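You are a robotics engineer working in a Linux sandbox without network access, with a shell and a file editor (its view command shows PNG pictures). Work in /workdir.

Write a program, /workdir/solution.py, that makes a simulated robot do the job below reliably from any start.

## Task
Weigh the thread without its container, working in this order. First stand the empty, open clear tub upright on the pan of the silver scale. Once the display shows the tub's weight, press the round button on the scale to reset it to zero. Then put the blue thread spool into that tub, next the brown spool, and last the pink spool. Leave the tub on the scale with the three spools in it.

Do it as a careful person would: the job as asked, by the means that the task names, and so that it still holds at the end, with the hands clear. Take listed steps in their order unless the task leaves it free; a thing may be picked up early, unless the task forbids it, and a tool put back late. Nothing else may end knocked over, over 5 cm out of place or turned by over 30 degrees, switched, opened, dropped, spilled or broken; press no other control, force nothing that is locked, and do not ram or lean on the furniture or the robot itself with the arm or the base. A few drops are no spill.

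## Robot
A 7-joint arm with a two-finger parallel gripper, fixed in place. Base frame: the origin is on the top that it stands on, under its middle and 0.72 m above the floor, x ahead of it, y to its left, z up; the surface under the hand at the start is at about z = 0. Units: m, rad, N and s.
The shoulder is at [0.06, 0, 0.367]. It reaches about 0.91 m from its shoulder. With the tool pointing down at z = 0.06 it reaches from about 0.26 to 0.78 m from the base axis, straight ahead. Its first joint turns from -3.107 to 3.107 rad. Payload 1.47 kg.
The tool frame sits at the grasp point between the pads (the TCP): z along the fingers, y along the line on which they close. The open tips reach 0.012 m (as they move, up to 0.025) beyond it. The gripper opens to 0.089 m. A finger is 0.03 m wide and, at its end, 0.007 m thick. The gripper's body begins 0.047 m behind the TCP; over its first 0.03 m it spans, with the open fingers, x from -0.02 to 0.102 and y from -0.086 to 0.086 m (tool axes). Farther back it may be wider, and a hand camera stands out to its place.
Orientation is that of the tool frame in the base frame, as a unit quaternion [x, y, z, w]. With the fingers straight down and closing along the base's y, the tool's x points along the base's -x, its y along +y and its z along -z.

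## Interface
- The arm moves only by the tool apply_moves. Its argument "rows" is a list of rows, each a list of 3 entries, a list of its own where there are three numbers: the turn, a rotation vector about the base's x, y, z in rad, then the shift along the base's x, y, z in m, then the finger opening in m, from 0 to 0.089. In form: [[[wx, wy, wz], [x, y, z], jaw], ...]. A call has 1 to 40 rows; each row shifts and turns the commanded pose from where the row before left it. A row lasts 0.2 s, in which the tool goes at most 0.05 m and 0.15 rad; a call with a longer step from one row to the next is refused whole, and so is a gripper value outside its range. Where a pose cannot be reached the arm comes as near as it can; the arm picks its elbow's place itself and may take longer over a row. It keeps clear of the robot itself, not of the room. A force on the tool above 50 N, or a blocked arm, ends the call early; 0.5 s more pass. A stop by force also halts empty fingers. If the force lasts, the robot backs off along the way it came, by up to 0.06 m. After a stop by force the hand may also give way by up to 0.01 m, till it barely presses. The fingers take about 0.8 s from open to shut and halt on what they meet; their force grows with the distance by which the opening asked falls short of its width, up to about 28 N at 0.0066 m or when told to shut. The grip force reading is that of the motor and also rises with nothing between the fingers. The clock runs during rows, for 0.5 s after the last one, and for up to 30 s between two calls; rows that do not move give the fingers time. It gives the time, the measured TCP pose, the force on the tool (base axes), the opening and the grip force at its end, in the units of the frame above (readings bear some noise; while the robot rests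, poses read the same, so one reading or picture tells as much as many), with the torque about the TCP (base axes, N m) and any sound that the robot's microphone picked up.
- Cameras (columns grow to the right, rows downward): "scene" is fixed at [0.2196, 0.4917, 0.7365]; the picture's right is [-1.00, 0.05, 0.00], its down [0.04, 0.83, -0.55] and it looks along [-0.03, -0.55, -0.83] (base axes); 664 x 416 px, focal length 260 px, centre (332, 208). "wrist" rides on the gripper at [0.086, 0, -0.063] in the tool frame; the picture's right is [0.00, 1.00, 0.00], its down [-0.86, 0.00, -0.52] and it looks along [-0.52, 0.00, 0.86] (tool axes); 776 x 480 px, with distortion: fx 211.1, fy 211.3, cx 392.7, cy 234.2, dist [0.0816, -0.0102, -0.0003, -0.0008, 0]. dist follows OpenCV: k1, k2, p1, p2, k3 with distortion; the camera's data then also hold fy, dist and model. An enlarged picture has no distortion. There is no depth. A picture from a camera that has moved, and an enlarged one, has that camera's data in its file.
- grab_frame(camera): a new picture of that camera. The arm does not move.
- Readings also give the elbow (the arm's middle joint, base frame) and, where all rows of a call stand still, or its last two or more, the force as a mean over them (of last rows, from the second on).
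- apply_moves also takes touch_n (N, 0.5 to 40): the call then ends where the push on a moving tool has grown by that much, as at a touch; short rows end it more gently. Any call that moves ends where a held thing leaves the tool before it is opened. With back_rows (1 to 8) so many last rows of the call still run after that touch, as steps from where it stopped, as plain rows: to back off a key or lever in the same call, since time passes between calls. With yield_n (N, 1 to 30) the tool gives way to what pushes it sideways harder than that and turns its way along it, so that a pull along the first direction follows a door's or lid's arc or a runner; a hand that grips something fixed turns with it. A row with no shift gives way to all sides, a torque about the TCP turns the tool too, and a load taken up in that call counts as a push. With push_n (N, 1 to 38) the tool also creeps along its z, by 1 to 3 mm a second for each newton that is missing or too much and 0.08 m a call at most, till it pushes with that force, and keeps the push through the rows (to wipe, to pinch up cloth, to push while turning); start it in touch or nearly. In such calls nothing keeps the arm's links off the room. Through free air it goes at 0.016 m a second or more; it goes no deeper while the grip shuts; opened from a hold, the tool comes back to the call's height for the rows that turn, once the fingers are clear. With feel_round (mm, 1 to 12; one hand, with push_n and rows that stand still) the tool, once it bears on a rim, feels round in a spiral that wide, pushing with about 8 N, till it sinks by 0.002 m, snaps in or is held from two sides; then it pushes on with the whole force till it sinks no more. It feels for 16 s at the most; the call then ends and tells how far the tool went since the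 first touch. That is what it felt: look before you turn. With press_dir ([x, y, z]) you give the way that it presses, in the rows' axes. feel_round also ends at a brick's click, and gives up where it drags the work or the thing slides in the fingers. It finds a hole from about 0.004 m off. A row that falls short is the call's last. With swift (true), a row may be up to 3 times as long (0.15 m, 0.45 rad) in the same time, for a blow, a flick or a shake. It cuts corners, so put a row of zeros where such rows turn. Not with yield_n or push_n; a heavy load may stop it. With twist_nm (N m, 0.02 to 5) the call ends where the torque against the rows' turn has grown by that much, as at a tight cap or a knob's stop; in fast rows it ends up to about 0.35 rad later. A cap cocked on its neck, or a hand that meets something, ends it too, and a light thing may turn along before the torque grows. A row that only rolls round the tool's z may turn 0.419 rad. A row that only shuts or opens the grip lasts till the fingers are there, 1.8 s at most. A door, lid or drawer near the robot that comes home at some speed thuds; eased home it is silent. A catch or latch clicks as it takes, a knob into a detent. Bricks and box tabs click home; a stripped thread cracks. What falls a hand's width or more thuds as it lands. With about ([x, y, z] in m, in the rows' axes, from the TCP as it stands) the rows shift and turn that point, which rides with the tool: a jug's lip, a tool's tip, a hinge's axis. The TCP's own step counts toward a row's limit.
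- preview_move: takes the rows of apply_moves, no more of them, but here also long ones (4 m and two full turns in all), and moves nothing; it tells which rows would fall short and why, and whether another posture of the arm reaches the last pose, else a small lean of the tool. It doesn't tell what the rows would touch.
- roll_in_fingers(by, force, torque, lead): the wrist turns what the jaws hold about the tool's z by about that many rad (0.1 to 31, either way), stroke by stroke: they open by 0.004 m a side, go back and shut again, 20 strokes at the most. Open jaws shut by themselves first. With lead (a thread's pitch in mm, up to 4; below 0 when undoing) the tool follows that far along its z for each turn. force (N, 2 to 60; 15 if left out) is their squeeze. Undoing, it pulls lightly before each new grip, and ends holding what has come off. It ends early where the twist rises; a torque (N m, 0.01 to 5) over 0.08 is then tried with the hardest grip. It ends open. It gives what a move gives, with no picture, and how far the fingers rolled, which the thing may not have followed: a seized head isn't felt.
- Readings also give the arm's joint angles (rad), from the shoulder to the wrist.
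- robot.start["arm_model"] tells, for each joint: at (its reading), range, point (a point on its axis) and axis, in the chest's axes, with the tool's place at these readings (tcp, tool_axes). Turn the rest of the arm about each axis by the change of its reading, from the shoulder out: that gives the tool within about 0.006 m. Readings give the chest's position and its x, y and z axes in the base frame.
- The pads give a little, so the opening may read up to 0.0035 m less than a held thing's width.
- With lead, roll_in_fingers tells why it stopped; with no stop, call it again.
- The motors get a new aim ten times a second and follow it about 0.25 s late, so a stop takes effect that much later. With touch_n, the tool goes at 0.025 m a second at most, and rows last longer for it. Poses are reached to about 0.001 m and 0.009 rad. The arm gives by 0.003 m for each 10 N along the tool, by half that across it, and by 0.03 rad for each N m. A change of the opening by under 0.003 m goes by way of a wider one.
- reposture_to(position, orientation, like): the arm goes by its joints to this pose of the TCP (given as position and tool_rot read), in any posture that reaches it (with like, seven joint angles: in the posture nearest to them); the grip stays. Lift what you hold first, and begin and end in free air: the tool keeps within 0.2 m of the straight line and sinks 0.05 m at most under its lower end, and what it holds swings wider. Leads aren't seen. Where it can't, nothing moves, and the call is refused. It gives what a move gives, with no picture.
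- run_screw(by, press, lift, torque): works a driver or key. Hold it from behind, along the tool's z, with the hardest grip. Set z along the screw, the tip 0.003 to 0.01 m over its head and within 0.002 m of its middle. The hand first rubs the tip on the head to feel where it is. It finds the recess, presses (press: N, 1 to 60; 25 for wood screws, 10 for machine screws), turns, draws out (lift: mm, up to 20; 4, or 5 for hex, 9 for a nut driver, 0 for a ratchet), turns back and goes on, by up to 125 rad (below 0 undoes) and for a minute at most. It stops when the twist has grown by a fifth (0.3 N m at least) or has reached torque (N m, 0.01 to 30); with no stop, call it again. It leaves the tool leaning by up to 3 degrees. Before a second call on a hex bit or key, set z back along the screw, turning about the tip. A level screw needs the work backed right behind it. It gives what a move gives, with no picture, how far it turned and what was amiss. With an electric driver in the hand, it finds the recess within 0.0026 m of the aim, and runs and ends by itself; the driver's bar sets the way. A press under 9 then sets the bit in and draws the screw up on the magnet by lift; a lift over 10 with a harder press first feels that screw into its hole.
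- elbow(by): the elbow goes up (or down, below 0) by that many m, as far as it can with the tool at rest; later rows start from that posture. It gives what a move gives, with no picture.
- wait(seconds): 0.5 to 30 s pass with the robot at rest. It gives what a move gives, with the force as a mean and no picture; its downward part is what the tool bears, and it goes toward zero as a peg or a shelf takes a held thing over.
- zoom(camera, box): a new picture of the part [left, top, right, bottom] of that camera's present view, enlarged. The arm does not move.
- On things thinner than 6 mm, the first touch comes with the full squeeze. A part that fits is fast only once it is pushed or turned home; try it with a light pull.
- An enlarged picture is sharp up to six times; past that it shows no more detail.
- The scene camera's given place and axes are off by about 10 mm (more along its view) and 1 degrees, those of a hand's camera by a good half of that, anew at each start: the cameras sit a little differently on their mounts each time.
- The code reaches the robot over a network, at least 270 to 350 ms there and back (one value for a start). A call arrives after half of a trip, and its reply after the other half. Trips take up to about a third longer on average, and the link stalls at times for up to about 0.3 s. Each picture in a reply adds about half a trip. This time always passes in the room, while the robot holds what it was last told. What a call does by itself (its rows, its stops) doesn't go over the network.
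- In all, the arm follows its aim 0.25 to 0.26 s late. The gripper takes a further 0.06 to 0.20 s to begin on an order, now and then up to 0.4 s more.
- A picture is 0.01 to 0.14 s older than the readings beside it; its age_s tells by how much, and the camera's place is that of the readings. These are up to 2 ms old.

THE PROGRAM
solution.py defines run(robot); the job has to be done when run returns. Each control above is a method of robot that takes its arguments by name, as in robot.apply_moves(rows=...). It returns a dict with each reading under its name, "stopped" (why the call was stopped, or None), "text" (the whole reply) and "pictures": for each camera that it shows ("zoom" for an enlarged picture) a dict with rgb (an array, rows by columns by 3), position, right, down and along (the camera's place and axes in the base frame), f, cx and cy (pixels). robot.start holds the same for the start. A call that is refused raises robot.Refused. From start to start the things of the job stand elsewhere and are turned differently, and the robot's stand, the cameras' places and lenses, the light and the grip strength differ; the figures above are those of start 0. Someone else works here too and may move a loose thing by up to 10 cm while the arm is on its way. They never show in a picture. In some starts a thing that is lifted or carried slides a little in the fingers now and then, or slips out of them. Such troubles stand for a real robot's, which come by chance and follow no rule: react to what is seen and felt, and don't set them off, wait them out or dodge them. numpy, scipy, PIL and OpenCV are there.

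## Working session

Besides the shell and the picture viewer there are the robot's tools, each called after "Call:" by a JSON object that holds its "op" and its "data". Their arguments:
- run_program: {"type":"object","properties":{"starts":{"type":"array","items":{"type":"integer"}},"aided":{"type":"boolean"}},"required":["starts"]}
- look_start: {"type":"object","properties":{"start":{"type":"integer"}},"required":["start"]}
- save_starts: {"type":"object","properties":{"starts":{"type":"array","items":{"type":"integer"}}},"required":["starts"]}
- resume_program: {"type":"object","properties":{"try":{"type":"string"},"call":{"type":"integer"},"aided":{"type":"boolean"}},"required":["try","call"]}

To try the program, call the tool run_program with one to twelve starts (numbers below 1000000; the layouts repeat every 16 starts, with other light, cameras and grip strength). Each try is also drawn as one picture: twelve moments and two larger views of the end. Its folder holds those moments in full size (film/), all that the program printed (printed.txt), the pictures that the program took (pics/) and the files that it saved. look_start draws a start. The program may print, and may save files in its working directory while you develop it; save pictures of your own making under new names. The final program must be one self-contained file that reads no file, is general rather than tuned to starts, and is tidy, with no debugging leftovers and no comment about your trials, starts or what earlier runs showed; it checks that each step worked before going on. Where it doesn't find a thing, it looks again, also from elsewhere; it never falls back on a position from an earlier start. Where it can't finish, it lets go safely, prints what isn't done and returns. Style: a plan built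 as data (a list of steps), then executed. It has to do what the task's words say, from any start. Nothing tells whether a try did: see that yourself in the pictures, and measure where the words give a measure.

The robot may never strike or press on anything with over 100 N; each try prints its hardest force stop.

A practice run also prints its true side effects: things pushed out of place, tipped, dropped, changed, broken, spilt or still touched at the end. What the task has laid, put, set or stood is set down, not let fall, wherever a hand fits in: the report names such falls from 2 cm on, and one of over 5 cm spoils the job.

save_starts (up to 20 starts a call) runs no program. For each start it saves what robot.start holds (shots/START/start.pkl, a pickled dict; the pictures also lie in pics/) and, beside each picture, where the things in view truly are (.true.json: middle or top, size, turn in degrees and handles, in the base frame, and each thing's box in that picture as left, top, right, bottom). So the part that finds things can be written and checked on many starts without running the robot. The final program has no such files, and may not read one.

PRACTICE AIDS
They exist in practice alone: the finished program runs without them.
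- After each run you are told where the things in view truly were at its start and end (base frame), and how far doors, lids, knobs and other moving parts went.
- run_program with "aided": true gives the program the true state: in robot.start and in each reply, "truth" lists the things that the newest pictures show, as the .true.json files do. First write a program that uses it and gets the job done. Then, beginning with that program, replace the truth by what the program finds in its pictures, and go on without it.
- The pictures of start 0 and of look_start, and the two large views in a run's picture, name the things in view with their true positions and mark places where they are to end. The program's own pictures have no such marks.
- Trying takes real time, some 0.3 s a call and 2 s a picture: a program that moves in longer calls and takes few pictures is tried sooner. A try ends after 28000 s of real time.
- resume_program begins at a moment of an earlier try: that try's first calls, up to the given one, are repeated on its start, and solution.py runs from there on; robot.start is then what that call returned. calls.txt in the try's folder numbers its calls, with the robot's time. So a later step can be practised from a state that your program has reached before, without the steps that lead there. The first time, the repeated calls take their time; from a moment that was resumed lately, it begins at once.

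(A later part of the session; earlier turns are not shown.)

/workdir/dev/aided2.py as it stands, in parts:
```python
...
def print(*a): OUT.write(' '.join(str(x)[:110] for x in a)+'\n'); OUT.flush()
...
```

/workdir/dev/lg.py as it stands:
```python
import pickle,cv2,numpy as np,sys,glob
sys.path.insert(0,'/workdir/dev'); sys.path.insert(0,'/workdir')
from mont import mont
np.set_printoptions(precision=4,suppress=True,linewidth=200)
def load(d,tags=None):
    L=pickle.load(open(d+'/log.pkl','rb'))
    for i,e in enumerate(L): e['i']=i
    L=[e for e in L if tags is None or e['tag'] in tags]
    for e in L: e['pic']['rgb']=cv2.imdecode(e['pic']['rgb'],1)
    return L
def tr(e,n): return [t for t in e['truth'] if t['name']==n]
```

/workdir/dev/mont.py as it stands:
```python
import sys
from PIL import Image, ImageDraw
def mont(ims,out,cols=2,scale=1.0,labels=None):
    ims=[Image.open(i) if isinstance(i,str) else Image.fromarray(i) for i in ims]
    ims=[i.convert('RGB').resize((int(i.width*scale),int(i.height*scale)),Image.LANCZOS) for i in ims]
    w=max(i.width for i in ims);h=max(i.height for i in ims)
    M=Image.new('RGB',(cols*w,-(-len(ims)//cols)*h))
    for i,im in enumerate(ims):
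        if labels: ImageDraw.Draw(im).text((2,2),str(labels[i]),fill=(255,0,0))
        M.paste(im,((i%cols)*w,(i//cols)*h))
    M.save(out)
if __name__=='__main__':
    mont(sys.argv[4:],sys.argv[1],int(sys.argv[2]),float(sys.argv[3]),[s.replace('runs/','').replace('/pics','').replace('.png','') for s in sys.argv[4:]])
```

Call:
{"op": "run_program", "data": {"starts": [0,1,2,3,4,5,6,7,8,9,10,11], "aided": true}}

```text
start 0: the program ran to its end; ended at 91 s after 52 calls; force stops 0; side effects: sorting tub broken; picture: runs/004_start0/film.png
truly, at the start (base frame, m): sorting tub middle [0.436, 0.106, 0.02], turned -54.0 degrees; scale pan top [0.333, 0.387, 0.018], turned 48.0 degrees; scale tare button middle [0.447, 0.358, 0.019], slid to -0.0 (shut 0.0, open 0.002); thread spool middle [0.61, 0.337, 0.022], turned 3.0 degrees; thread spool middle [0.62, 0.437, 0.022], turned 94.0 degrees; thread spool middle [0.494, 0.018, 0.022], turned 63.0 degrees; shirt button tub lid middle [0.255, 0.226, 0.039], turned 53.0 degrees; sorting tub lid middle [0.205, 0.113, 0.004], turned 129.0 degrees
truly, at the end (base frame, m): sorting tub middle [0.333, 0.387, 0.038], turned -35.0 degrees; scale pan top [0.333, 0.387, 0.018], turned 48.0 degrees; scale tare button middle [0.447, 0.358, 0.019], slid to -0.0 (shut 0.0, open 0.002); thread spool middle [0.333, 0.386, 0.042], turned 27.0 degrees; thread spool middle [0.62, 0.437, 0.022], turned 94.0 degrees; thread spool middle [0.494, 0.018, 0.022], turned 63.0 degrees; scale middle [0.347, 0.375, 0.009], turned 48.0 degrees; shirt button tub lid middle [0.255, 0.226, 0.039], turned 53.0 degrees; 11 mm shirt button middle [0.253, 0.248, 0.004], turned 135.0 degrees; 11 mm shirt button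 middle [0.263, 0.237, 0.004], turned 94.0 degrees; shirt button tub middle [0.255, 0.226, 0.02], turned 53.0 degrees; 11 mm shirt button middle [0.276, 0.225, 0.004], turned 94.0 degrees; 11 mm shirt button middle [0.242, 0.238, 0.004], turned 103.0 degrees; 11 mm shirt button middle [0.256, 0.225, 0.004], turned 111.0 degrees; 11 mm shirt button middle [0.265, 0.214, 0.004], turned 127.0 degrees; 11 mm shirt button middle [0.233, 0.228, 0.004], turned 48.0 degrees
truly, parts that move: scale tare button slides from 0 (shut) to 2 (open) mm: -0 at the start, -0 to -0 on the way, -0 at the end

start 1: the program ran to its end; ended at 87 s after 52 calls; force stops 0; side effects: none; picture: runs/004_start1/film.png
truly, at the start (base frame, m): sorting tub middle [0.257, -0.129, 0.02], turned 47.0 degrees; scale pan top [0.333, 0.316, 0.018], turned 48.0 degrees; scale tare button middle [0.447, 0.287, 0.019], slid to -0.0 (shut 0.0, open 0.002); thread spool middle [0.533, 0.184, 0.022], turned 7.0 degrees; thread spool middle [0.581, 0.335, 0.022], turned 152.0 degrees; thread spool middle [0.397, 0.025, 0.022], turned -72.0 degrees; shirt button tub lid middle [0.255, 0.156, 0.039], turned 53.0 degrees; shirt button tub middle [0.255, 0.156, 0.02], turned 53.0 degrees; sorting tub lid middle [0.205, 0.042, 0.004], turned 129.0 degrees; scale middle [0.347, 0.304, 0.009], turned 48.0 degrees
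truly, at the end (base frame, m): sorting tub middle [0.34, -0.02, 0.02], turned 73.0 degrees; scale pan top [0.333, 0.316, 0.018], turned 48.0 degrees; scale tare button middle [0.447, 0.287, 0.019], slid to -0.0 (shut 0.0, open 0.002); thread spool middle [0.533, 0.184, 0.022], turned 7.0 degrees; thread spool middle [0.581, 0.335, 0.022], turned 152.0 degrees; thread spool middle [0.339, -0.02, 0.024], turned -96.0 degrees; sorting tub lid middle [0.205, 0.042, 0.004], turned 129.0 degrees; shirt button tub lid middle [0.255, 0.156, 0.039], turned 53.0 degrees; 11 mm shirt button middle [0.258, 0.133, 0.004], turned 49.0 degrees; 11 mm shirt button middle [0.276, 0.154, 0.004], turned 94.0 degrees; shirt button tub middle [0.255, 0.156, 0.02], turned 53.0 degrees; 11 mm shirt button middle [0.263, 0.166, 0.004], turned 94.0 degrees; 11 mm shirt button middle [0.253, 0.177, 0.004], turned 135.0 degrees; scale middle [0.347, 0.304, 0.009], turned 48.0 degrees
truly, parts that move: scale tare button slides from 0 (shut) to 2 (open) mm: -0 at the start, -0 to -0 on the way, -0 at the end

start 2: the program ran to its end; ended at 92 s after 52 calls; force stops 0; side effects: none; picture: runs/004_start2/film.png
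truly, at the start (base frame, m): sorting tub middle [0.26, -0.288, 0.02], turned -68.0 degrees; scale pan top [0.333, 0.245, 0.018], turned 48.0 degrees; scale tare button middle [0.447, 0.217, 0.019], slid to -0.0 (shut 0.0, open 0.002); thread spool middle [0.431, 0.327, 0.022], turned 115.0 degrees; thread spool middle [0.655, 0.325, 0.022], turned 97.0 degrees; thread spool middle [0.43, 0.066, 0.022], turned -22.0 degrees; 20 mm spare flower button middle [0.097, 0.419, 0.159], turned 84.0 degrees; 20 mm spare flower button middle [0.113, 0.435, 0.159], turned 111.0 degrees; 15 mm spare button middle [0.175, 0.503, 0.232], turned 94.0 degrees; 15 mm spare button middle [0.15, 0.476, 0.159], turned 118.0 degrees; top left notions cabinet drawer middle [0.06, 0.456, 0.248], slid to 0.0 (shut 0.0, open 0.125); 20 mm spare flower button middle [0.095, 0.454, 0.159], turned 103.0 degrees; 15 mm spare button middle [0.162, 0.489, 0.159], turned 111.0 degrees; 15 mm spare button middle [0.177, 0.501, 0.159], turned 70.0 degrees; second left notions cabinet drawer middle [0.06, 0.456, 0.175], slid to 0.0 (shut 0.0, open 0.125); 20 mm spare domed button middle [0.097, 0.418, 0.086], turned 80.0 degrees
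truly, at the end (base frame, m): sorting tub middle [0.334, 0.245, 0.038], turned -48.0 degrees; scale pan top [0.333, 0.245, 0.018], turned 48.0 degrees; scale tare button middle [0.447, 0.217, 0.019], slid to -0.0 (shut 0.0, open 0.002); thread spool middle [0.431, 0.327, 0.022], turned 115.0 degrees; thread spool middle [0.333, 0.246, 0.042], turned 110.0 degrees; thread spool middle [0.43, 0.066, 0.022], turned -22.0 degrees; scale middle [0.346, 0.233, 0.009], turned 48.0 degrees; shirt button tub lid middle [0.255, 0.085, 0.039], turned 53.0 degrees; 11 mm shirt button middle [0.253, 0.107, 0.004], turned 135.0 degrees; 11 mm shirt button middle [0.263, 0.095, 0.004], turned 94.0 degrees; shirt button tub middle [0.255, 0.085, 0.02], turned 53.0 degrees; 11 mm shirt button middle [0.276, 0.084, 0.004], turned 94.0 degrees; 11 mm shirt button middle [0.242, 0.097, 0.004], turned 103.0 degrees; 11 mm shirt button middle [0.256, 0.084, 0.004], turned 111.0 degrees; 11 mm shirt button middle [0.265, 0.073, 0.004], turned 127.0 degrees; 11 mm shirt button middle [0.233, 0.086, 0.004], turned 48.0 degrees
truly, parts that move: scale tare button slides from 0 (shut) to 2 (open) mm: -0 at the start, -0 to -0 on the way, -0 at the end; top left notions cabinet drawer slides from 0 (shut) to 125 (open) mm: 0 at the start, 0 to 0 on the way, 0 at the end; second left notions cabinet drawer slides from 0 (shut) to 125 (open) mm: 0 at the start, 0 to 0 on the way, 0 at the end; second second notions cabinet drawer slides from 0 (shut) to 125 (open) mm: 0 at the start, 0 to 0 on the way, 0 at the end; third second notions cabinet drawer slides from 0 (shut) to 125 (open) mm: 0 at the start, 0 to 0 on the way, 0 at the end; third left notions cabinet drawer slides from 0 (shut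) to 125 (open) mm: 0 at the start, 0 to 0 on the way, 0 at the end; bottom left notions cabinet drawer slides from 0 (shut) to 125 (open) mm: 0 at the start, 0 to 0 on the way, 0 at the end

start 3: the program ran to its end; ended at 86 s after 52 calls; force stops 0; side effects: none; picture: runs/004_start3/film.png
truly, at the start (base frame, m): sorting tub middle [0.24, -0.214, 0.02], turned -14.0 degrees; scale pan top [0.333, 0.245, 0.018], turned 48.0 degrees; scale tare button middle [0.447, 0.217, 0.019], slid to -0.0 (shut 0.0, open 0.002); thread spool middle [0.555, 0.17, 0.022], turned -126.0 degrees; thread spool middle [0.636, 0.229, 0.022], turned 54.0 degrees; thread spool middle [0.515, -0.05, 0.022], turned -79.0 degrees; shirt button tub lid middle [0.255, 0.085, 0.039], turned 53.0 degrees; 11 mm shirt button middle [0.276, 0.083, 0.004], turned 94.0 degrees; 11 mm shirt button middle [0.265, 0.073, 0.004], turned 127.0 degrees; sorting tub lid middle [0.205, -0.028, 0.004], turned 129.0 degrees; shirt button tub middle [0.255, 0.085, 0.02], turned 53.0 degrees; scale middle [0.347, 0.233, 0.009], turned 48.0 degrees
truly, at the end (base frame, m): sorting tub middle [0.333, 0.244, 0.038], turned 132.0 degrees; scale pan top [0.333, 0.245, 0.018], turned 48.0 degrees; scale tare button middle [0.447, 0.217, 0.019], slid to -0.0 (shut 0.0, open 0.002); thread spool middle [0.335, 0.244, 0.042], turned -102.0 degrees; thread spool middle [0.636, 0.229, 0.022], turned 54.0 degrees; thread spool middle [0.515, -0.05, 0.022], turned -79.0 degrees; scale middle [0.347, 0.233, 0.009], turned 48.0 degrees; shirt button tub lid middle [0.255, 0.085, 0.039], turned 53.0 degrees; 11 mm shirt button middle [0.253, 0.107, 0.004], turned 135.0 degrees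; 11 mm shirt button middle [0.263, 0.095, 0.004], turned 94.0 degrees; shirt button tub middle [0.255, 0.085, 0.02], turned 53.0 degrees; 11 mm shirt button middle [0.276, 0.083, 0.004], turned 94.0 degrees; 11 mm shirt button middle [0.242, 0.097, 0.004], turned 103.0 degrees; 11 mm shirt button middle [0.256, 0.084, 0.004], turned 111.0 degrees; 11 mm shirt button middle [0.265, 0.073, 0.004], turned 127.0 degrees; 11 mm shirt button middle [0.233, 0.086, 0.004], turned 48.0 degrees
truly, parts that move: scale tare button slides from 0 (shut) to 2 (open) mm: -0 at the start, -0 to -0 on the way, -0 at the end; top second notions cabinet drawer slides from 0 (shut) to 125 (open) mm: 0 at the start, 0 to 0 on the way, 0 at the end

start 4: the program ran to its end; ended at 88 s after 52 calls; force stops 0; side effects: none; picture: runs/004_start4/film.png
truly, at the start (base frame, m): sorting tub middle [0.47, -0.203, 0.02], turned 116.0 degrees; scale pan top [0.333, 0.245, 0.018], turned 48.0 degrees; scale tare button middle [0.447, 0.217, 0.019], slid to -0.0 (shut 0.0, open 0.002); thread spool middle [0.615, 0.191, 0.022], turned -171.0 degrees; thread spool middle [0.661, 0.281, 0.022], turned -152.0 degrees; thread spool middle [0.416, -0.091, 0.022], turned 34.0 degrees; scale middle [0.347, 0.233, 0.009], turned 48.0 degrees; top second notions cabinet drawer middle [0.129, 0.524, 0.248], slid to 0.0 (shut 0.0, open 0.125); top left notions cabinet drawer middle [0.06, 0.456, 0.248], slid to 0.0 (shut 0.0, open 0.125); top third notions cabinet drawer middle [0.197, 0.593, 0.248], slid to 0.0 (shut 0.0, open 0.125); second second notions cabinet drawer middle [0.129, 0.524, 0.175], slid to 0.0 (shut 0.0, open 0.125); shirt button tub lid middle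 [0.255, 0.085, 0.039], turned 53.0 degrees; yellow lid middle [0.495, 0.424, 0.004], turned 49.0 degrees; 18 mm spare button middle [0.287, 0.612, 0.159], turned 133.0 degrees; second left notions cabinet drawer middle [0.06, 0.456, 0.175], slid to 0.0 (shut 0.0, open 0.125); 15 mm spare button middle [0.218, 0.547, 0.086], turned 115.0 degrees
truly, at the end (base frame, m): sorting tub middle [0.332, 0.245, 0.038], turned 132.0 degrees; scale pan top [0.333, 0.245, 0.018], turned 48.0 degrees; scale tare button middle [0.447, 0.217, 0.019], slid to -0.0 (shut 0.0, open 0.002); thread spool middle [0.615, 0.191, 0.022], turned -171.0 degrees; thread spool middle [0.333, 0.246, 0.042], turned -134.0 degrees; thread spool middle [0.416, -0.091, 0.022], turned 34.0 degrees; scale middle [0.347, 0.233, 0.009], turned 48.0 degrees; shirt button tub lid middle [0.255, 0.085, 0.039], turned 53.0 degrees; 11 mm shirt button middle [0.253, 0.107, 0.004], turned 135.0 degrees; 11 mm shirt button middle [0.263, 0.095, 0.004], turned 94.0 degrees; shirt button tub middle [0.255, 0.085, 0.02], turned 53.0 degrees; 11 mm shirt button middle [0.276, 0.083, 0.004], turned 94.0 degrees; 11 mm shirt button middle [0.242, 0.097, 0.004], turned 103.0 degrees; 11 mm shirt button middle [0.256, 0.084, 0.004], turned 111.0 degrees; 11 mm shirt button middle [0.265, 0.073, 0.004], turned 127.0 degrees; 11 mm shirt button middle [0.233, 0.086, 0.004], turned 48.0 degrees
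truly, parts that move: scale tare button slides from 0 (shut) to 2 (open) mm: -0 at the start, -0 to -0 on the way, -0 at the end; top second notions cabinet drawer slides from 0 (shut) to 125 (open) mm: 0 at the start, 0 to 0 on the way, 0 at the end; top left notions cabinet drawer slides from 0 (shut) to 125 (open) mm: 0 at the start, 0 to 0 on the way, 0 at the end; top third notions cabinet drawer slides from 0 (shut) to 125 (open) mm: 0 at the start, 0 to 0 on the way, 0 at the end; second second notions cabinet drawer slides from 0 (shut) to 125 (open) mm: 0 at the start, 0 to 0 on the way, 0 at the end; second left notions cabinet drawer slides from 0 (shut) to 125 (open) mm: 0 at the start, 0 to 0 on the way, 0 at the end

start 5: the program ran to its end; ended at 88 s after 52 calls; force stops 0; side effects: none; picture: runs/004_start5/film.png
truly, at the start (base frame, m): sorting tub middle [0.424, -0.18, 0.02], turned 80.0 degrees; scale pan top [0.333, 0.245, 0.018], turned 48.0 degrees; scale tare button middle [0.447, 0.217, 0.019], slid to -0.0 (shut 0.0, open 0.002); thread spool middle [0.564, 0.281, 0.022], turned -74.0 degrees; thread spool middle [0.685, 0.315, 0.022], turned 180.0 degrees; thread spool middle [0.348, -0.048, 0.022], turned 177.0 degrees; scale middle [0.347, 0.233, 0.009], turned 48.0 degrees; yellow lid middle [0.495, 0.424, 0.004], turned 49.0 degrees; shirt button tub lid middle [0.255, 0.085, 0.039], turned 53.0 degrees; shirt button tub middle [0.255, 0.085, 0.02], turned 53.0 degrees; top second notions cabinet drawer middle [0.129, 0.524, 0.248], slid to 0.0 (shut 0.0, open 0.125)
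truly, at the end (base frame, m): sorting tub middle [0.333, 0.244, 0.038], turned 132.0 degrees; scale pan top [0.333, 0.245, 0.018], turned 48.0 degrees; scale tare button middle [0.447, 0.217, 0.019], slid to -0.0 (shut 0.0, open 0.002); thread spool middle [0.564, 0.281, 0.022], turned -74.0 degrees; thread spool middle [0.717, 0.274, 0.022], turned 178.0 degrees; thread spool middle [0.348, -0.048, 0.022], turned 177.0 degrees; scale middle [0.347, 0.233, 0.009], turned 48.0 degrees; shirt button tub lid middle [0.255, 0.085, 0.039], turned 53.0 degrees; 11 mm shirt button middle [0.253, 0.107, 0.004], turned 135.0 degrees; 11 mm shirt button middle [0.263, 0.095, 0.004], turned 94.0 degrees; shirt button tub middle [0.255, 0.085, 0.02], turned 53.0 degrees; 11 mm shirt button middle [0.276, 0.083, 0.004], turned 94.0 degrees; 11 mm shirt button middle [0.242, 0.097, 0.004], turned 103.0 degrees; 11 mm shirt button middle [0.256, 0.084, 0.004], turned 111.0 degrees; 11 mm shirt button middle [0.265, 0.073, 0.004], turned 127.0 degrees; 11 mm shirt button middle [0.233, 0.086, 0.004], turned 48.0 degrees
truly, parts that move: scale tare button slides from 0 (shut) to 2 (open) mm: -0 at the start, -0 to -0 on the way, -0 at the end; top second notions cabinet drawer slides from 0 (shut) to 125 (open) mm: 0 at the start, 0 to 0 on the way, 0 at the end; top third notions cabinet drawer slides from 0 (shut) to 125 (open) mm: 0 at the start, 0 to 0 on the way, 0 at the end; top right notions cabinet drawer slides from 0 (shut) to 125 (open) mm: 0 at the start, 0 to 0 on the way, 0 at the end; second third notions cabinet drawer slides from 0 (shut) to 125 (open) mm: 0 at the start, 0 to 0 on the way, 0 at the end; second second notions cabinet drawer slides from 0 (shut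) to 125 (open) mm: 0 at the start, 0 to 0 on the way, 0 at the end

start 6: the program ran to its end; ended at 90 s after 52 calls; force stops 0; side effects: none; picture: runs/004_start6/film.png
truly, at the start (base frame, m): sorting tub middle [0.433, -0.154, 0.02], turned -164.0 degrees; scale pan top [0.333, 0.245, 0.018], turned 48.0 degrees; scale tare button middle [0.447, 0.217, 0.019], slid to -0.0 (shut 0.0, open 0.002); thread spool middle [0.554, 0.197, 0.022], turned 135.0 degrees; thread spool middle [0.633, 0.265, 0.022], turned 28.0 degrees; thread spool middle [0.54, 0.118, 0.022], turned 156.0 degrees
truly, at the end (base frame, m): sorting tub middle [0.337, 0.247, 0.038], turned -48.0 degrees; scale pan top [0.333, 0.245, 0.018], turned 48.0 degrees; scale tare button middle [0.447, 0.217, 0.019], slid to -0.0 (shut 0.0, open 0.002); thread spool middle [0.554, 0.197, 0.022], turned 135.0 degrees; thread spool middle [0.633, 0.265, 0.022], turned 28.0 degrees; thread spool middle [0.336, 0.243, 0.042], turned -176.0 degrees; scale middle [0.347, 0.233, 0.009], turned 48.0 degrees; shirt button tub lid middle [0.255, 0.085, 0.039], turned 53.0 degrees; 11 mm shirt button middle [0.253, 0.107, 0.004], turned 135.0 degrees; 11 mm shirt button middle [0.263, 0.095, 0.004], turned 94.0 degrees; shirt button tub middle [0.255, 0.085, 0.02], turned 53.0 degrees; 11 mm shirt button middle [0.276, 0.083, 0.004], turned 94.0 degrees; 11 mm shirt button middle [0.242, 0.097, 0.004], turned 103.0 degrees; 11 mm shirt button middle [0.256, 0.084, 0.004], turned 111.0 degrees; 11 mm shirt button middle [0.265, 0.073, 0.004], turned 127.0 degrees; 11 mm shirt button middle [0.233, 0.086, 0.004], turned 48.0 degrees
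truly, parts that move: scale tare button slides from 0 (shut) to 2 (open) mm: -0 at the start, -0 to -0 on the way, -0 at the end; top third notions cabinet drawer slides from 0 (shut) to 125 (open) mm: 0 at the start, 0 to 0 on the way, 0 at the end

start 7: the program ran to its end; ended at 85 s after 52 calls; force stops 0; side effects: none; picture: runs/004_start7/film.png
truly, at the start (base frame, m): sorting tub middle [0.309, 0.084, 0.02], turned -55.0 degrees; scale pan top [0.709, 0.338, 0.018], turned 3.0 degrees; scale tare button middle [0.769, 0.237, 0.019], slid to -0.0 (shut 0.0, open 0.002); thread spool middle [0.82, 0.134, 0.022], turned -73.0 degrees; thread spool middle [0.896, 0.076, 0.022], turned -166.0 degrees; thread spool middle [0.634, 0.037, 0.022], turned 57.0 degrees
truly, at the end (base frame, m): sorting tub middle [0.701, 0.329, 0.038], turned -63.0 degrees; scale pan top [0.709, 0.338, 0.018], turned 3.0 degrees; scale tare button middle [0.769, 0.237, 0.019], slid to -0.0 (shut 0.0, open 0.002); thread spool middle [0.896, 0.128, 0.022], turned -70.0 degrees; thread spool middle [0.896, 0.076, 0.022], turned -166.0 degrees; thread spool middle [0.634, 0.037, 0.022], turned 57.0 degrees; scale middle [0.71, 0.32, 0.009], turned 3.0 degrees; shirt button tub lid middle [0.54, 0.28, 0.039], turned 8.0 degrees; 11 mm shirt button middle [0.554, 0.297, 0.004], turned 90.0 degrees; 11 mm shirt button middle [0.553, 0.281, 0.004], turned 49.0 degrees; shirt button tub middle [0.54, 0.28, 0.02], turned 8.0 degrees; 11 mm shirt button middle [0.554, 0.264, 0.004], turned 49.0 degrees; 11 mm shirt button middle [0.539, 0.298, 0.004], turned 58.0 degrees; 11 mm shirt button middle [0.541, 0.278, 0.004], turned 66.0 degrees; 11 mm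 shirt button middle [0.539, 0.264, 0.004], turned 82.0 degrees; 11 mm shirt button middle [0.526, 0.297, 0.004], turned 3.0 degrees
truly, parts that move: scale tare button slides from 0 (shut) to 2 (open) mm: -0 at the start, -0 to -0 on the way, -0 at the end

start 8: the program ran to its end; ended at 89 s after 52 calls; force stops 0; side effects: sorting tub broken; picture: runs/004_start8/film.png
truly, at the start (base frame, m): sorting tub middle [0.28, -0.108, 0.02], turned -135.0 degrees; scale pan top [0.333, 0.316, 0.018], turned 48.0 degrees; scale tare button middle [0.447, 0.287, 0.019], slid to -0.0 (shut 0.0, open 0.002); thread spool middle [0.543, 0.263, 0.022], turned 108.0 degrees; thread spool middle [0.602, 0.285, 0.022], turned 22.0 degrees; thread spool middle [0.46, 0.12, 0.022], turned -153.0 degrees; shirt button tub lid middle [0.255, 0.156, 0.039], turned 53.0 degrees; 11 mm shirt button middle [0.276, 0.154, 0.004], turned 94.0 degrees; shirt button tub middle [0.255, 0.156, 0.02], turned 53.0 degrees; 11 mm shirt button middle [0.265, 0.144, 0.004], turned 127.0 degrees; 11 mm shirt button middle [0.258, 0.133, 0.004], turned 49.0 degrees; 11 mm shirt button middle [0.263, 0.166, 0.004], turned 94.0 degrees; 11 mm shirt button middle [0.256, 0.155, 0.004], turned 111.0 degrees; scale middle [0.347, 0.304, 0.009], turned 48.0 degrees; sorting tub lid middle [0.205, 0.042, 0.004], turned 129.0 degrees
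truly, at the end (base frame, m): sorting tub middle [0.334, 0.316, 0.038], turned -41.0 degrees; scale pan top [0.333, 0.316, 0.018], turned 48.0 degrees; scale tare button middle [0.447, 0.287, 0.019], slid to -0.0 (shut 0.0, open 0.002); thread spool middle [0.543, 0.263, 0.022], turned 108.0 degrees; thread spool middle [0.602, 0.285, 0.022], turned 22.0 degrees; thread spool middle [0.334, 0.314, 0.042], turned -121.0 degrees; scale middle [0.347, 0.304, 0.009], turned 48.0 degrees; shirt button tub lid middle [0.255, 0.156, 0.039], turned 53.0 degrees; 11 mm shirt button middle [0.253, 0.177, 0.004], turned 135.0 degrees; 11 mm shirt button middle [0.263, 0.166, 0.004], turned 94.0 degrees; shirt button tub middle [0.255, 0.156, 0.02], turned 53.0 degrees; 11 mm shirt button middle [0.276, 0.154, 0.004], turned 94.0 degrees; 11 mm shirt button middle [0.242, 0.167, 0.004], turned 103.0 degrees; 11 mm shirt button middle [0.256, 0.155, 0.004], turned 111.0 degrees; 11 mm shirt button middle [0.265, 0.144, 0.004], turned 127.0 degrees; 11 mm shirt button middle [0.233, 0.157, 0.004], turned 48.0 degrees
truly, parts that move: scale tare button slides from 0 (shut) to 2 (open) mm: -0 at the start, -0 to -0 on the way, -0 at the end

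start 9: the program ran to its end; ended at 90 s after 52 calls; force stops 0; side effects: none; picture: runs/004_start9/film.png
truly, at the start (base frame, m): sorting tub middle [0.491, -0.12, 0.02], turned -56.0 degrees; scale pan top [0.333, 0.316, 0.018], turned 48.0 degrees; scale tare button middle [0.447, 0.287, 0.019], slid to -0.0 (shut 0.0, open 0.002); thread spool middle [0.598, 0.293, 0.022], turned 168.0 degrees; thread spool middle [0.651, 0.418, 0.022], turned -59.0 degrees; thread spool middle [0.53, 0.165, 0.022], turned 2.0 degrees; shirt button tub lid middle [0.255, 0.156, 0.039], turned 53.0 degrees; 11 mm shirt button middle [0.276, 0.154, 0.004], turned 94.0 degrees; shirt button tub middle [0.255, 0.156, 0.02], turned 53.0 degrees; sorting tub lid middle [0.205, 0.042, 0.004], turned 129.0 degrees; scale middle [0.347, 0.304, 0.009], turned 48.0 degrees
truly, at the end (base frame, m): sorting tub middle [0.335, 0.319, 0.038], turned -41.0 degrees; scale pan top [0.333, 0.316, 0.018], turned 48.0 degrees; scale tare button middle [0.447, 0.287, 0.019], slid to -0.0 (shut 0.0, open 0.002); thread spool middle [0.334, 0.319, 0.042], turned -175.0 degrees; thread spool middle [0.651, 0.418, 0.022], turned -59.0 degrees; thread spool middle [0.53, 0.165, 0.022], turned 2.0 degrees; scale middle [0.347, 0.304, 0.009], turned 48.0 degrees; shirt button tub lid middle [0.255, 0.156, 0.039], turned 53.0 degrees; 11 mm shirt button middle [0.253, 0.177, 0.004], turned 135.0 degrees; 11 mm shirt button middle [0.263, 0.166, 0.004], turned 94.0 degrees; shirt button tub middle [0.255, 0.156, 0.02], turned 53.0 degrees; 11 mm shirt button middle [0.276, 0.154, 0.004], turned 94.0 degrees; 11 mm shirt button middle [0.242, 0.167, 0.004], turned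 103.0 degrees; 11 mm shirt button middle [0.256, 0.155, 0.004], turned 111.0 degrees; 11 mm shirt button middle [0.265, 0.144, 0.004], turned 127.0 degrees; 11 mm shirt button middle [0.233, 0.157, 0.004], turned 48.0 degrees
truly, parts that move: scale tare button slides from 0 (shut) to 2 (open) mm: -0 at the start, -0 to -0 on the way, -0 at the end

start 10: the program ran to its end; ended at 88 s after 52 calls; force stops 0; side effects: none; picture: runs/004_start10/film.png
truly, at the start (base frame, m): sorting tub middle [0.605, -0.065, 0.02], turned -48.0 degrees; scale pan top [0.333, 0.245, 0.018], turned 48.0 degrees; scale tare button middle [0.447, 0.217, 0.019], slid to -0.0 (shut 0.0, open 0.002); thread spool middle [0.549, 0.187, 0.022], turned 128.0 degrees; thread spool middle [0.658, 0.279, 0.022], turned -126.0 degrees; thread spool middle [0.458, 0.032, 0.022], turned -113.0 degrees; shirt button tub lid middle [0.255, 0.085, 0.039], turned 53.0 degrees; shirt button tub middle [0.255, 0.085, 0.02], turned 53.0 degrees; 11 mm shirt button middle [0.276, 0.083, 0.004], turned 94.0 degrees; 11 mm shirt button middle [0.265, 0.073, 0.004], turned 127.0 degrees; 11 mm shirt button middle [0.258, 0.062, 0.004], turned 49.0 degrees; 11 mm shirt button middle [0.256, 0.084, 0.004], turned 111.0 degrees; 11 mm shirt button middle [0.263, 0.095, 0.004], turned 94.0 degrees; 11 mm shirt button middle [0.244, 0.076, 0.004], turned 45.0 degrees; 11 mm shirt button middle [0.253, 0.107, 0.004], turned 135.0 degrees; 11 mm shirt button middle [0.242, 0.097, 0.004], turned 103.0 degrees
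truly, at the end (base frame, m): sorting tub middle [0.333, 0.244, 0.038], turned -48.0 degrees; scale pan top [0.333, 0.245, 0.018], turned 48.0 degrees; scale tare button middle [0.447, 0.217, 0.019], slid to -0.0 (shut 0.0, open 0.002); thread spool middle [0.549, 0.187, 0.022], turned 128.0 degrees; thread spool middle [0.658, 0.279, 0.022], turned -126.0 degrees; thread spool middle [0.416, 0.072, 0.022], turned -118.0 degrees; scale middle [0.347, 0.233, 0.009], turned 48.0 degrees; shirt button tub lid middle [0.255, 0.085, 0.039], turned 53.0 degrees; 11 mm shirt button middle [0.253, 0.107, 0.004], turned 135.0 degrees; 11 mm shirt button middle [0.263, 0.095, 0.004], turned 94.0 degrees; shirt button tub middle [0.255, 0.085, 0.02], turned 53.0 degrees; 11 mm shirt button middle [0.276, 0.083, 0.004], turned 94.0 degrees; 11 mm shirt button middle [0.242, 0.097, 0.004], turned 103.0 degrees; 11 mm shirt button middle [0.256, 0.084, 0.004], turned 111.0 degrees; 11 mm shirt button middle [0.265, 0.073, 0.004], turned 127.0 degrees; 11 mm shirt button middle [0.233, 0.086, 0.004], turned 48.0 degrees
truly, parts that move: scale tare button slides from 0 (shut) to 2 (open) mm: -0 at the start, -0 to -0 on the way, -0 at the end; top third notions cabinet drawer slides from 0 (shut) to 125 (open) mm: 0 at the start, 0 to 0 on the way, 0 at the end; top second notions cabinet drawer slides from 0 (shut) to 125 (open) mm: 0 at the start, 0 to 0 on the way, 0 at the end

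start 11: the program ran to its end; ended at 92 s after 52 calls; force stops 0; side effects: none; picture: runs/004_start11/film.png
truly, at the start (base frame, m): sorting tub middle [0.322, -0.239, 0.02], turned -176.0 degrees; scale pan top [0.333, 0.245, 0.018], turned 48.0 degrees; scale tare button middle [0.447, 0.217, 0.019], slid to -0.0 (shut 0.0, open 0.002); thread spool middle [0.526, 0.23, 0.022], turned 171.0 degrees; thread spool middle [0.661, 0.299, 0.022], turned -95.0 degrees; thread spool middle [0.532, 0.1, 0.022], turned 34.0 degrees; 18 mm spare button middle [0.217, 0.544, 0.232], turned 58.0 degrees; 18 mm spare button middle [0.234, 0.557, 0.232], turned 83.0 degrees; 18 mm spare button middle [0.248, 0.572, 0.232], turned 94.0 degrees; 18 mm spare button middle [0.215, 0.575, 0.232], turned 72.0 degrees; 15 mm spare button middle [0.177, 0.501, 0.159], turned 70.0 degrees; top second notions cabinet drawer middle [0.129, 0.524, 0.248], slid to 0.0 (shut 0.0, open 0.125); top third notions cabinet drawer middle [0.197, 0.593, 0.248], slid to 0.0 (shut 0.0, open 0.125); second second notions cabinet drawer middle [0.129, 0.524, 0.175], slid to 0.0 (shut 0.0, open 0.125); 18 mm spare button middle [0.287, 0.612, 0.159], turned 133.0 degrees; second third notions cabinet drawer middle [0.197, 0.593, 0.175], slid to 0.0 (shut 0.0, open 0.125)
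truly, at the end (base frame, m): sorting tub middle [0.334, 0.245, 0.038], turned -48.0 degrees; scale pan top [0.333, 0.245, 0.018], turned 48.0 degrees; scale tare button middle [0.447, 0.217, 0.019], slid to -0.0 (shut 0.0, open 0.002); thread spool middle [0.491, 0.151, 0.022], turned 162.0 degrees; thread spool middle [0.661, 0.299, 0.022], turned -95.0 degrees; thread spool middle [0.532, 0.1, 0.022], turned 34.0 degrees; scale middle [0.347, 0.233, 0.009], turned 48.0 degrees; shirt button tub lid middle [0.255, 0.085, 0.039], turned 53.0 degrees; 11 mm shirt button middle [0.253, 0.107, 0.004], turned 135.0 degrees; 11 mm shirt button middle [0.263, 0.095, 0.004], turned 94.0 degrees; shirt button tub middle [0.255, 0.085, 0.02], turned 53.0 degrees; 11 mm shirt button middle [0.276, 0.083, 0.004], turned 94.0 degrees; 11 mm shirt button middle [0.242, 0.097, 0.004], turned 103.0 degrees; 11 mm shirt button middle [0.256, 0.084, 0.004], turned 111.0 degrees; 11 mm shirt button middle [0.265, 0.073, 0.004], turned 127.0 degrees; 11 mm shirt button middle [0.233, 0.086, 0.004], turned 48.0 degrees
truly, parts that move: scale tare button slides from 0 (shut) to 2 (open) mm: -0 at the start, -0 to -0 on the way, -0 at the end; top second notions cabinet drawer slides from 0 (shut) to 125 (open) mm: 0 at the start, 0 to 0 on the way, 0 at the end; top third notions cabinet drawer slides from 0 (shut) to 125 (open) mm: 0 at the start, 0 to 0 on the way, 0 at the end; second second notions cabinet drawer slides from 0 (shut) to 125 (open) mm: 0 at the start, 0 to 0 on the way, 0 at the end; second third notions cabinet drawer slides from 0 (shut) to 125 (open) mm: 0 at the start, 0 to 0 on the way, 0 at the end
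```

```bash
cd /workdir; for s in 0 1 2 3 4 5 6 7 8 9 10 11; do echo "$s $(grep TUB runs/004_start$s/out.txt | sed 's/TUB //' | head -3| tr '\n' '|') $(grep -m1 '^grip' runs/004_start$s/out.txt | cut -d']' -f2 | cut -c1-40)"; done; grep -c "out of reach" runs/004_start*/out.txt | grep -v ":0"; grep -h "left the tool" runs/004*/out.txt | cut -c1-200; tail -12 runs/004_start7/out.txt | head -5| cut -c1-220
python3 -c "
import sys; sys.path.insert(0,'dev')
from lg import *
for s in (5,7,10,11):
  L=load(f'runs/004_start{s}'); prev=None
  for e in L:
    c=[t['centre'] for t in tr(e,'thread spool')]
    if prev and c!=prev: print(s,e['i'],e['tag'],e['pose'][0],prev,c)
    prev=c
"
```

```text
0 jaw 0.064 0.037|up [ 0.  0. 20.] 0 0.0681 14.6|over [-0.  1. 20.] 0 0.0681 15.1|  0.0681 15.4 [-1.1, -0.7, 9.2
1 jaw 0.074 0.03|up [ 1. -0. 11.] 0 0.0767 5.2|over [-46.  68.  70.] 0 0.074 0.1|  0.0767 6.0 [-0.2, 0.6, 3.6
2 jaw 0.07 0.037|up [-1. -0. 19.] 0 0.0745 13.4|over [-2. -0. 19.] 0 0.0745 13.6|  0.0746 14.2 [-1.0, -0.8, 3.5
3 jaw 0.064 0.03|up [-2.  0. 13.] 0 0.0714 16.8|over [-2.  0. 13.] 0 0.0714 16.7|  0.0719 19.2 [-1.8, 1.7, 7.9
4 jaw 0.07 0.037|up [-1.  0. 22.] 1 0.0751 11.6|over [ 0.  0. 22.] 0 0.0751 11.6|  0.0751 12.4 [-1.1, 0.9, 3.9
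5 jaw 0.07 0.03|up [-1. -0. 11.] 0 0.0748 12.9|over [-0. -0. 10.] 1 0.0748 12.8|  0.0748 13.2 [-1.4, -0.1, 6.4
6 jaw 0.07 0.03|up [ 1. -1. 11.] 1 0.0748 12.5|over [ 2.  0. 10.] 0 0.0748 12.5|  0.0751 12.9 [-1.0, 1.2, 5.8
7 jaw 0.07 0.03|up [-0. -0. 12.] 0 0.0751 12.5|over [-0.  3.  6.] 9 0.0739 10.9|  0.0751 13.4 [-0.7, 0.1, 4.1
8 jaw 0.064 0.037|up [-2.  0. 21.] 0 0.0678 13.7|over [-1.  0. 21.] 1 0.0678 13.8|  0.0675 19.1 [-0.1, 0.5, 8.7
9 jaw 0.074 0.03|up [ 2. -0. 13.] 0 0.0768 5.5|over [ 2.  0. 12.] 0 0.0768 5.4|  0.0768 6.0 [-0.2, -0.3, 2.4
10 jaw 0.07 0.03|up [-0.  0. 12.] 0 0.0747 12.9|over [-1.  0. 12.] 0 0.0747 12.6|  0.0747 13.0 [-0.3, -0.4, 2.9
11 jaw 0.074 0.03|up [ 1. -0. 10.] 1 0.0771 5.3|over [ 1. -0. 11.] 0 0.0771 5.8|  0.0771 5.7 [-0.5, -0.4, 2.6
go 50.1 [0.333 0.316 0.09 ] err [  49.6 -267.9   -0.2] [-0.0026  0.0056 -0.7922] stopped in row 10: the held thing left the tool; the commanded pose is now the measured one [-0.1, -1.7, 0.2] 0.074 0.1
TUB on [ -2.   5. 102.] 0 0.0889 0.0
go 61.1 [0.8895 0.0754 0.1235] err [-0.2664 -1.206  -0.5471] [ 0.0004  0.0037 -0.0007] None [-0.7, 0.1, -0.2] 0.0599 0.0 [0.042, 1.26, 0.072, 0.965, -0.166, 0.208, 0.099] []
go 63.5 [0.8175 0.1336 0.1257] err [1.0489 0.9494 0.2407] [-0.0014 -0.0082 -0.0051] None [-0.5, -0.6, 0.3] 0.0599 0.0 [0.122, 1.183, 0.117, 0.86, -0.141, 0.834, 0.063] []
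go 65.6 [0.8175 0.1336 0.0857] err [-0.9511  0.6494 -0.5593] [0.0006 0.0022 0.0033] None [-0.6, -0.3, 0.0] 0.0599 0.1 [0.122, 1.267, 0.117, 0.82, -0.14, 0.799, 0.049] []
go 68.2 [0.8175 0.1336 0.0457] err [ 0.7489 -0.6506 -0.3593] [0.0005 0.0042 0.0033] None [0.0, 0.0, 1.0] 0.0599 0.1 [0.129, 1.391, 0.113, 0.703, -0.138, 0.792, 0.04] []
5 18 spoolheld [0.6848 0.316  0.1204] [[0.564, 0.281, 0.022], [0.685, 0.315, 0.022], [0.348, -0.048, 0.022]] [[0.564, 0.281, 0.022], [0.717, 0.274, 0.022], [0.348, -0.048, 0.022]]
7 18 spoolheld [0.8174 0.1333 0.1196] [[0.82, 0.134, 0.022], [0.896, 0.076, 0.022], [0.634, 0.037, 0.022]] [[0.896, 0.128, 0.022], [0.896, 0.076, 0.022], [0.634, 0.037, 0.022]]
10 18 spoolheld [0.4581 0.0312 0.1221] [[0.549, 0.187, 0.022], [0.658, 0.279, 0.022], [0.458, 0.032, 0.022]] [[0.549, 0.187, 0.022], [0.658, 0.279, 0.022], [0.416, 0.072, 0.022]]
11 18 spoolheld [0.5253 0.2307 0.1202] [[0.526, 0.23, 0.022], [0.661, 0.299, 0.022], [0.532, 0.1, 0.022]] [[0.491, 0.151, 0.022], [0.661, 0.299, 0.022], [0.532, 0.1, 0.022]]
```

```bash
cd /workdir; cat > dev/v0.py <<'EOF'
import cv2
import numpy as np
from scipy import ndimage
from scipy.optimize import least_squares
from scipy.spatial.transform import Rotation
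UP = np.array([0.0, 0.0, 1.0])
def unit(a): return np.array([np.cos(a), np.sin(a), 0.0])
def yaw_matrix(a): return Rotation.from_rotvec(a*UP).as_matrix()
def tip_reach(gap): return np.sqrt(0.055**2-(gap/2-0.009)**2)-0.030
class View:
    def __init__(self, picture, tool, gap, mount):
        self.rgb=picture['rgb']; self.pic=picture; self.mount=mount; self.tool=tool; self.gap=gap
        self.given_position=np.array(picture['position'])
        self.given_axes=Rotation.from_matrix(np.array([picture[k] for k in ('right','down','along')]).T).as_matrix()
        self.focal=np.array([picture['f'],picture.get('fy',picture['f'])]); self.centre=np.array([picture['cx'],picture['cy']])-0.5
        self.dist=np.array(picture.get('dist',np.zeros(5)))
        self.remount(mount)
    def remount(self,m):
        self.position=self.given_position+self.given_axes@m[:3]
        self.axes=self.given_axes@Rotation.from_rotvec(m[3:6]).as_matrix()
    def project(self,P):
        q=(np.asarray(P)-self.position)@self.axes
        xy=np.clip(q[...,:2]/np.maximum(q[...,2:],1e-3),-2.2,2.2)
        r=np.minimum((xy**2).sum(-1,keepdims=True),4)
        return self.centre+self.focal*xy*(1+self.dist[0]*r+self.dist[1]*r*r)
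    def sample(self,P,img=None):
        uv=self.project(P).astype(np.float32)
        return cv2.remap(self.rgb if img is None else img,uv[...,0],uv[...,1],cv2.INTER_LINEAR)
def grid(c,yaw,hx,hy,res):
    x=np.arange(-hx,hx+res/2,res); y=np.arange(hy,-hy-res/2,-res)
    return np.asarray(c)+x[None,:,None]*unit(yaw)+y[:,None,None]*unit(yaw+np.pi/2)
EOF
python3 -c "
import sys; sys.path.insert(0,'dev')
from lg import *; from v0 import *
ims=[];lab=[]
for s in (0,7,9):
  L=load(f'runs/004_start{s}',['survey'])
  for e in L:
    v=View(e['pic'],e['pose'],e['gap'],np.zeros(6)); ims.append(v.sample(grid([0.55,0.05,0.04],-np.pi/2,0.6,0.45,0.0023))); lab.append(s)
mont(ims,'pics/a.png',3,1,lab)
ims=[];lab=[]
for s in range(12):
  L=load(f'runs/004_start{s}',['tub','closed'])
  for e in L:
    t=tr(e,'sorting tub' if e['tag']=='tub' else 'shirt button tub lid')[0]
    v=View(e['pic'],e['pose'],e['gap'],np.zeros(6)); ims.append(v.sample(grid(t['centre'][:2]+[0.04],np.radians(t['yaw']),0.057,0.072,0.0006))); lab.append(s)
mont(ims,'pics/b.png',8,1,lab)
"
```

```text
(no output)
```

View /workdir/pics/a.png

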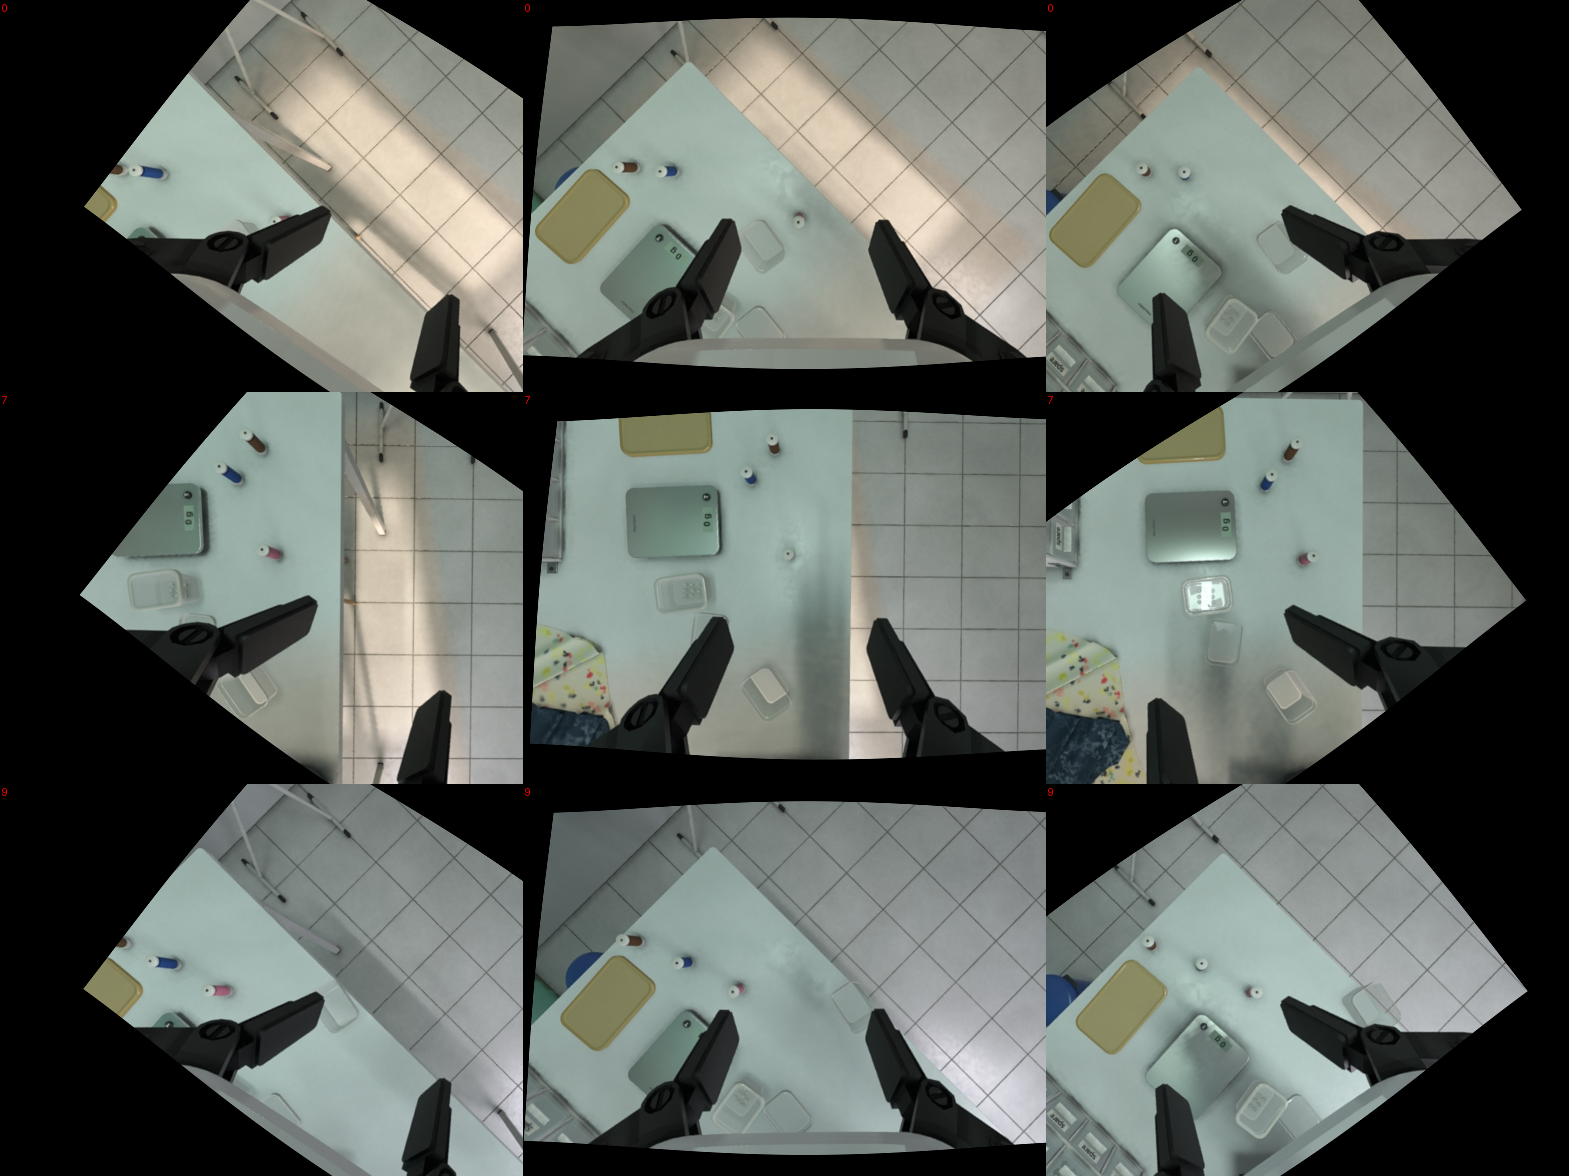

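View /workdir/pics/b.png

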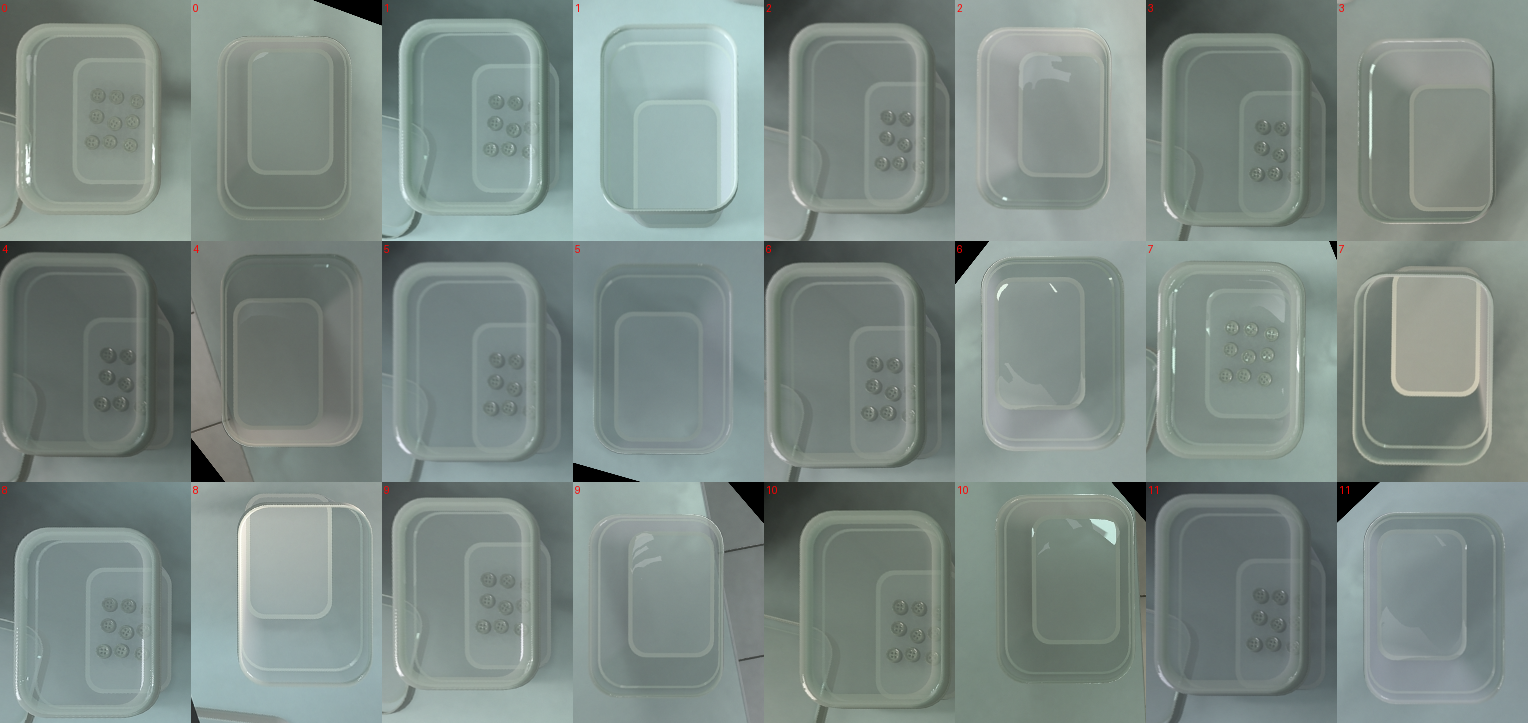

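```bash
cd /workdir; python3 -c "
import sys; sys.path.insert(0,'dev')
from lg import *; from v0 import *
ims=[];lab=[]
for s in (0,1,4,7,10,11):
  L=load(f'runs/004_start{s}',['cal','scalez'])
  for e in L:
    t=tr(e,'scale')[0] if tr(e,'scale') else t; yaw=np.radians(t['yaw'])
    v=View(e['pic'],e['pose'],e['gap'],np.zeros(6)); ims.append(v.sample(grid(np.array(t['centre'][:2]+[0.018])+yaw_matrix(yaw)@[0.025,-0.085,0],yaw,0.075,0.035,0.0004))); lab.append(s)
mont(ims,'pics/a.png',4,1,lab)
"
```

```text
(no output)
```

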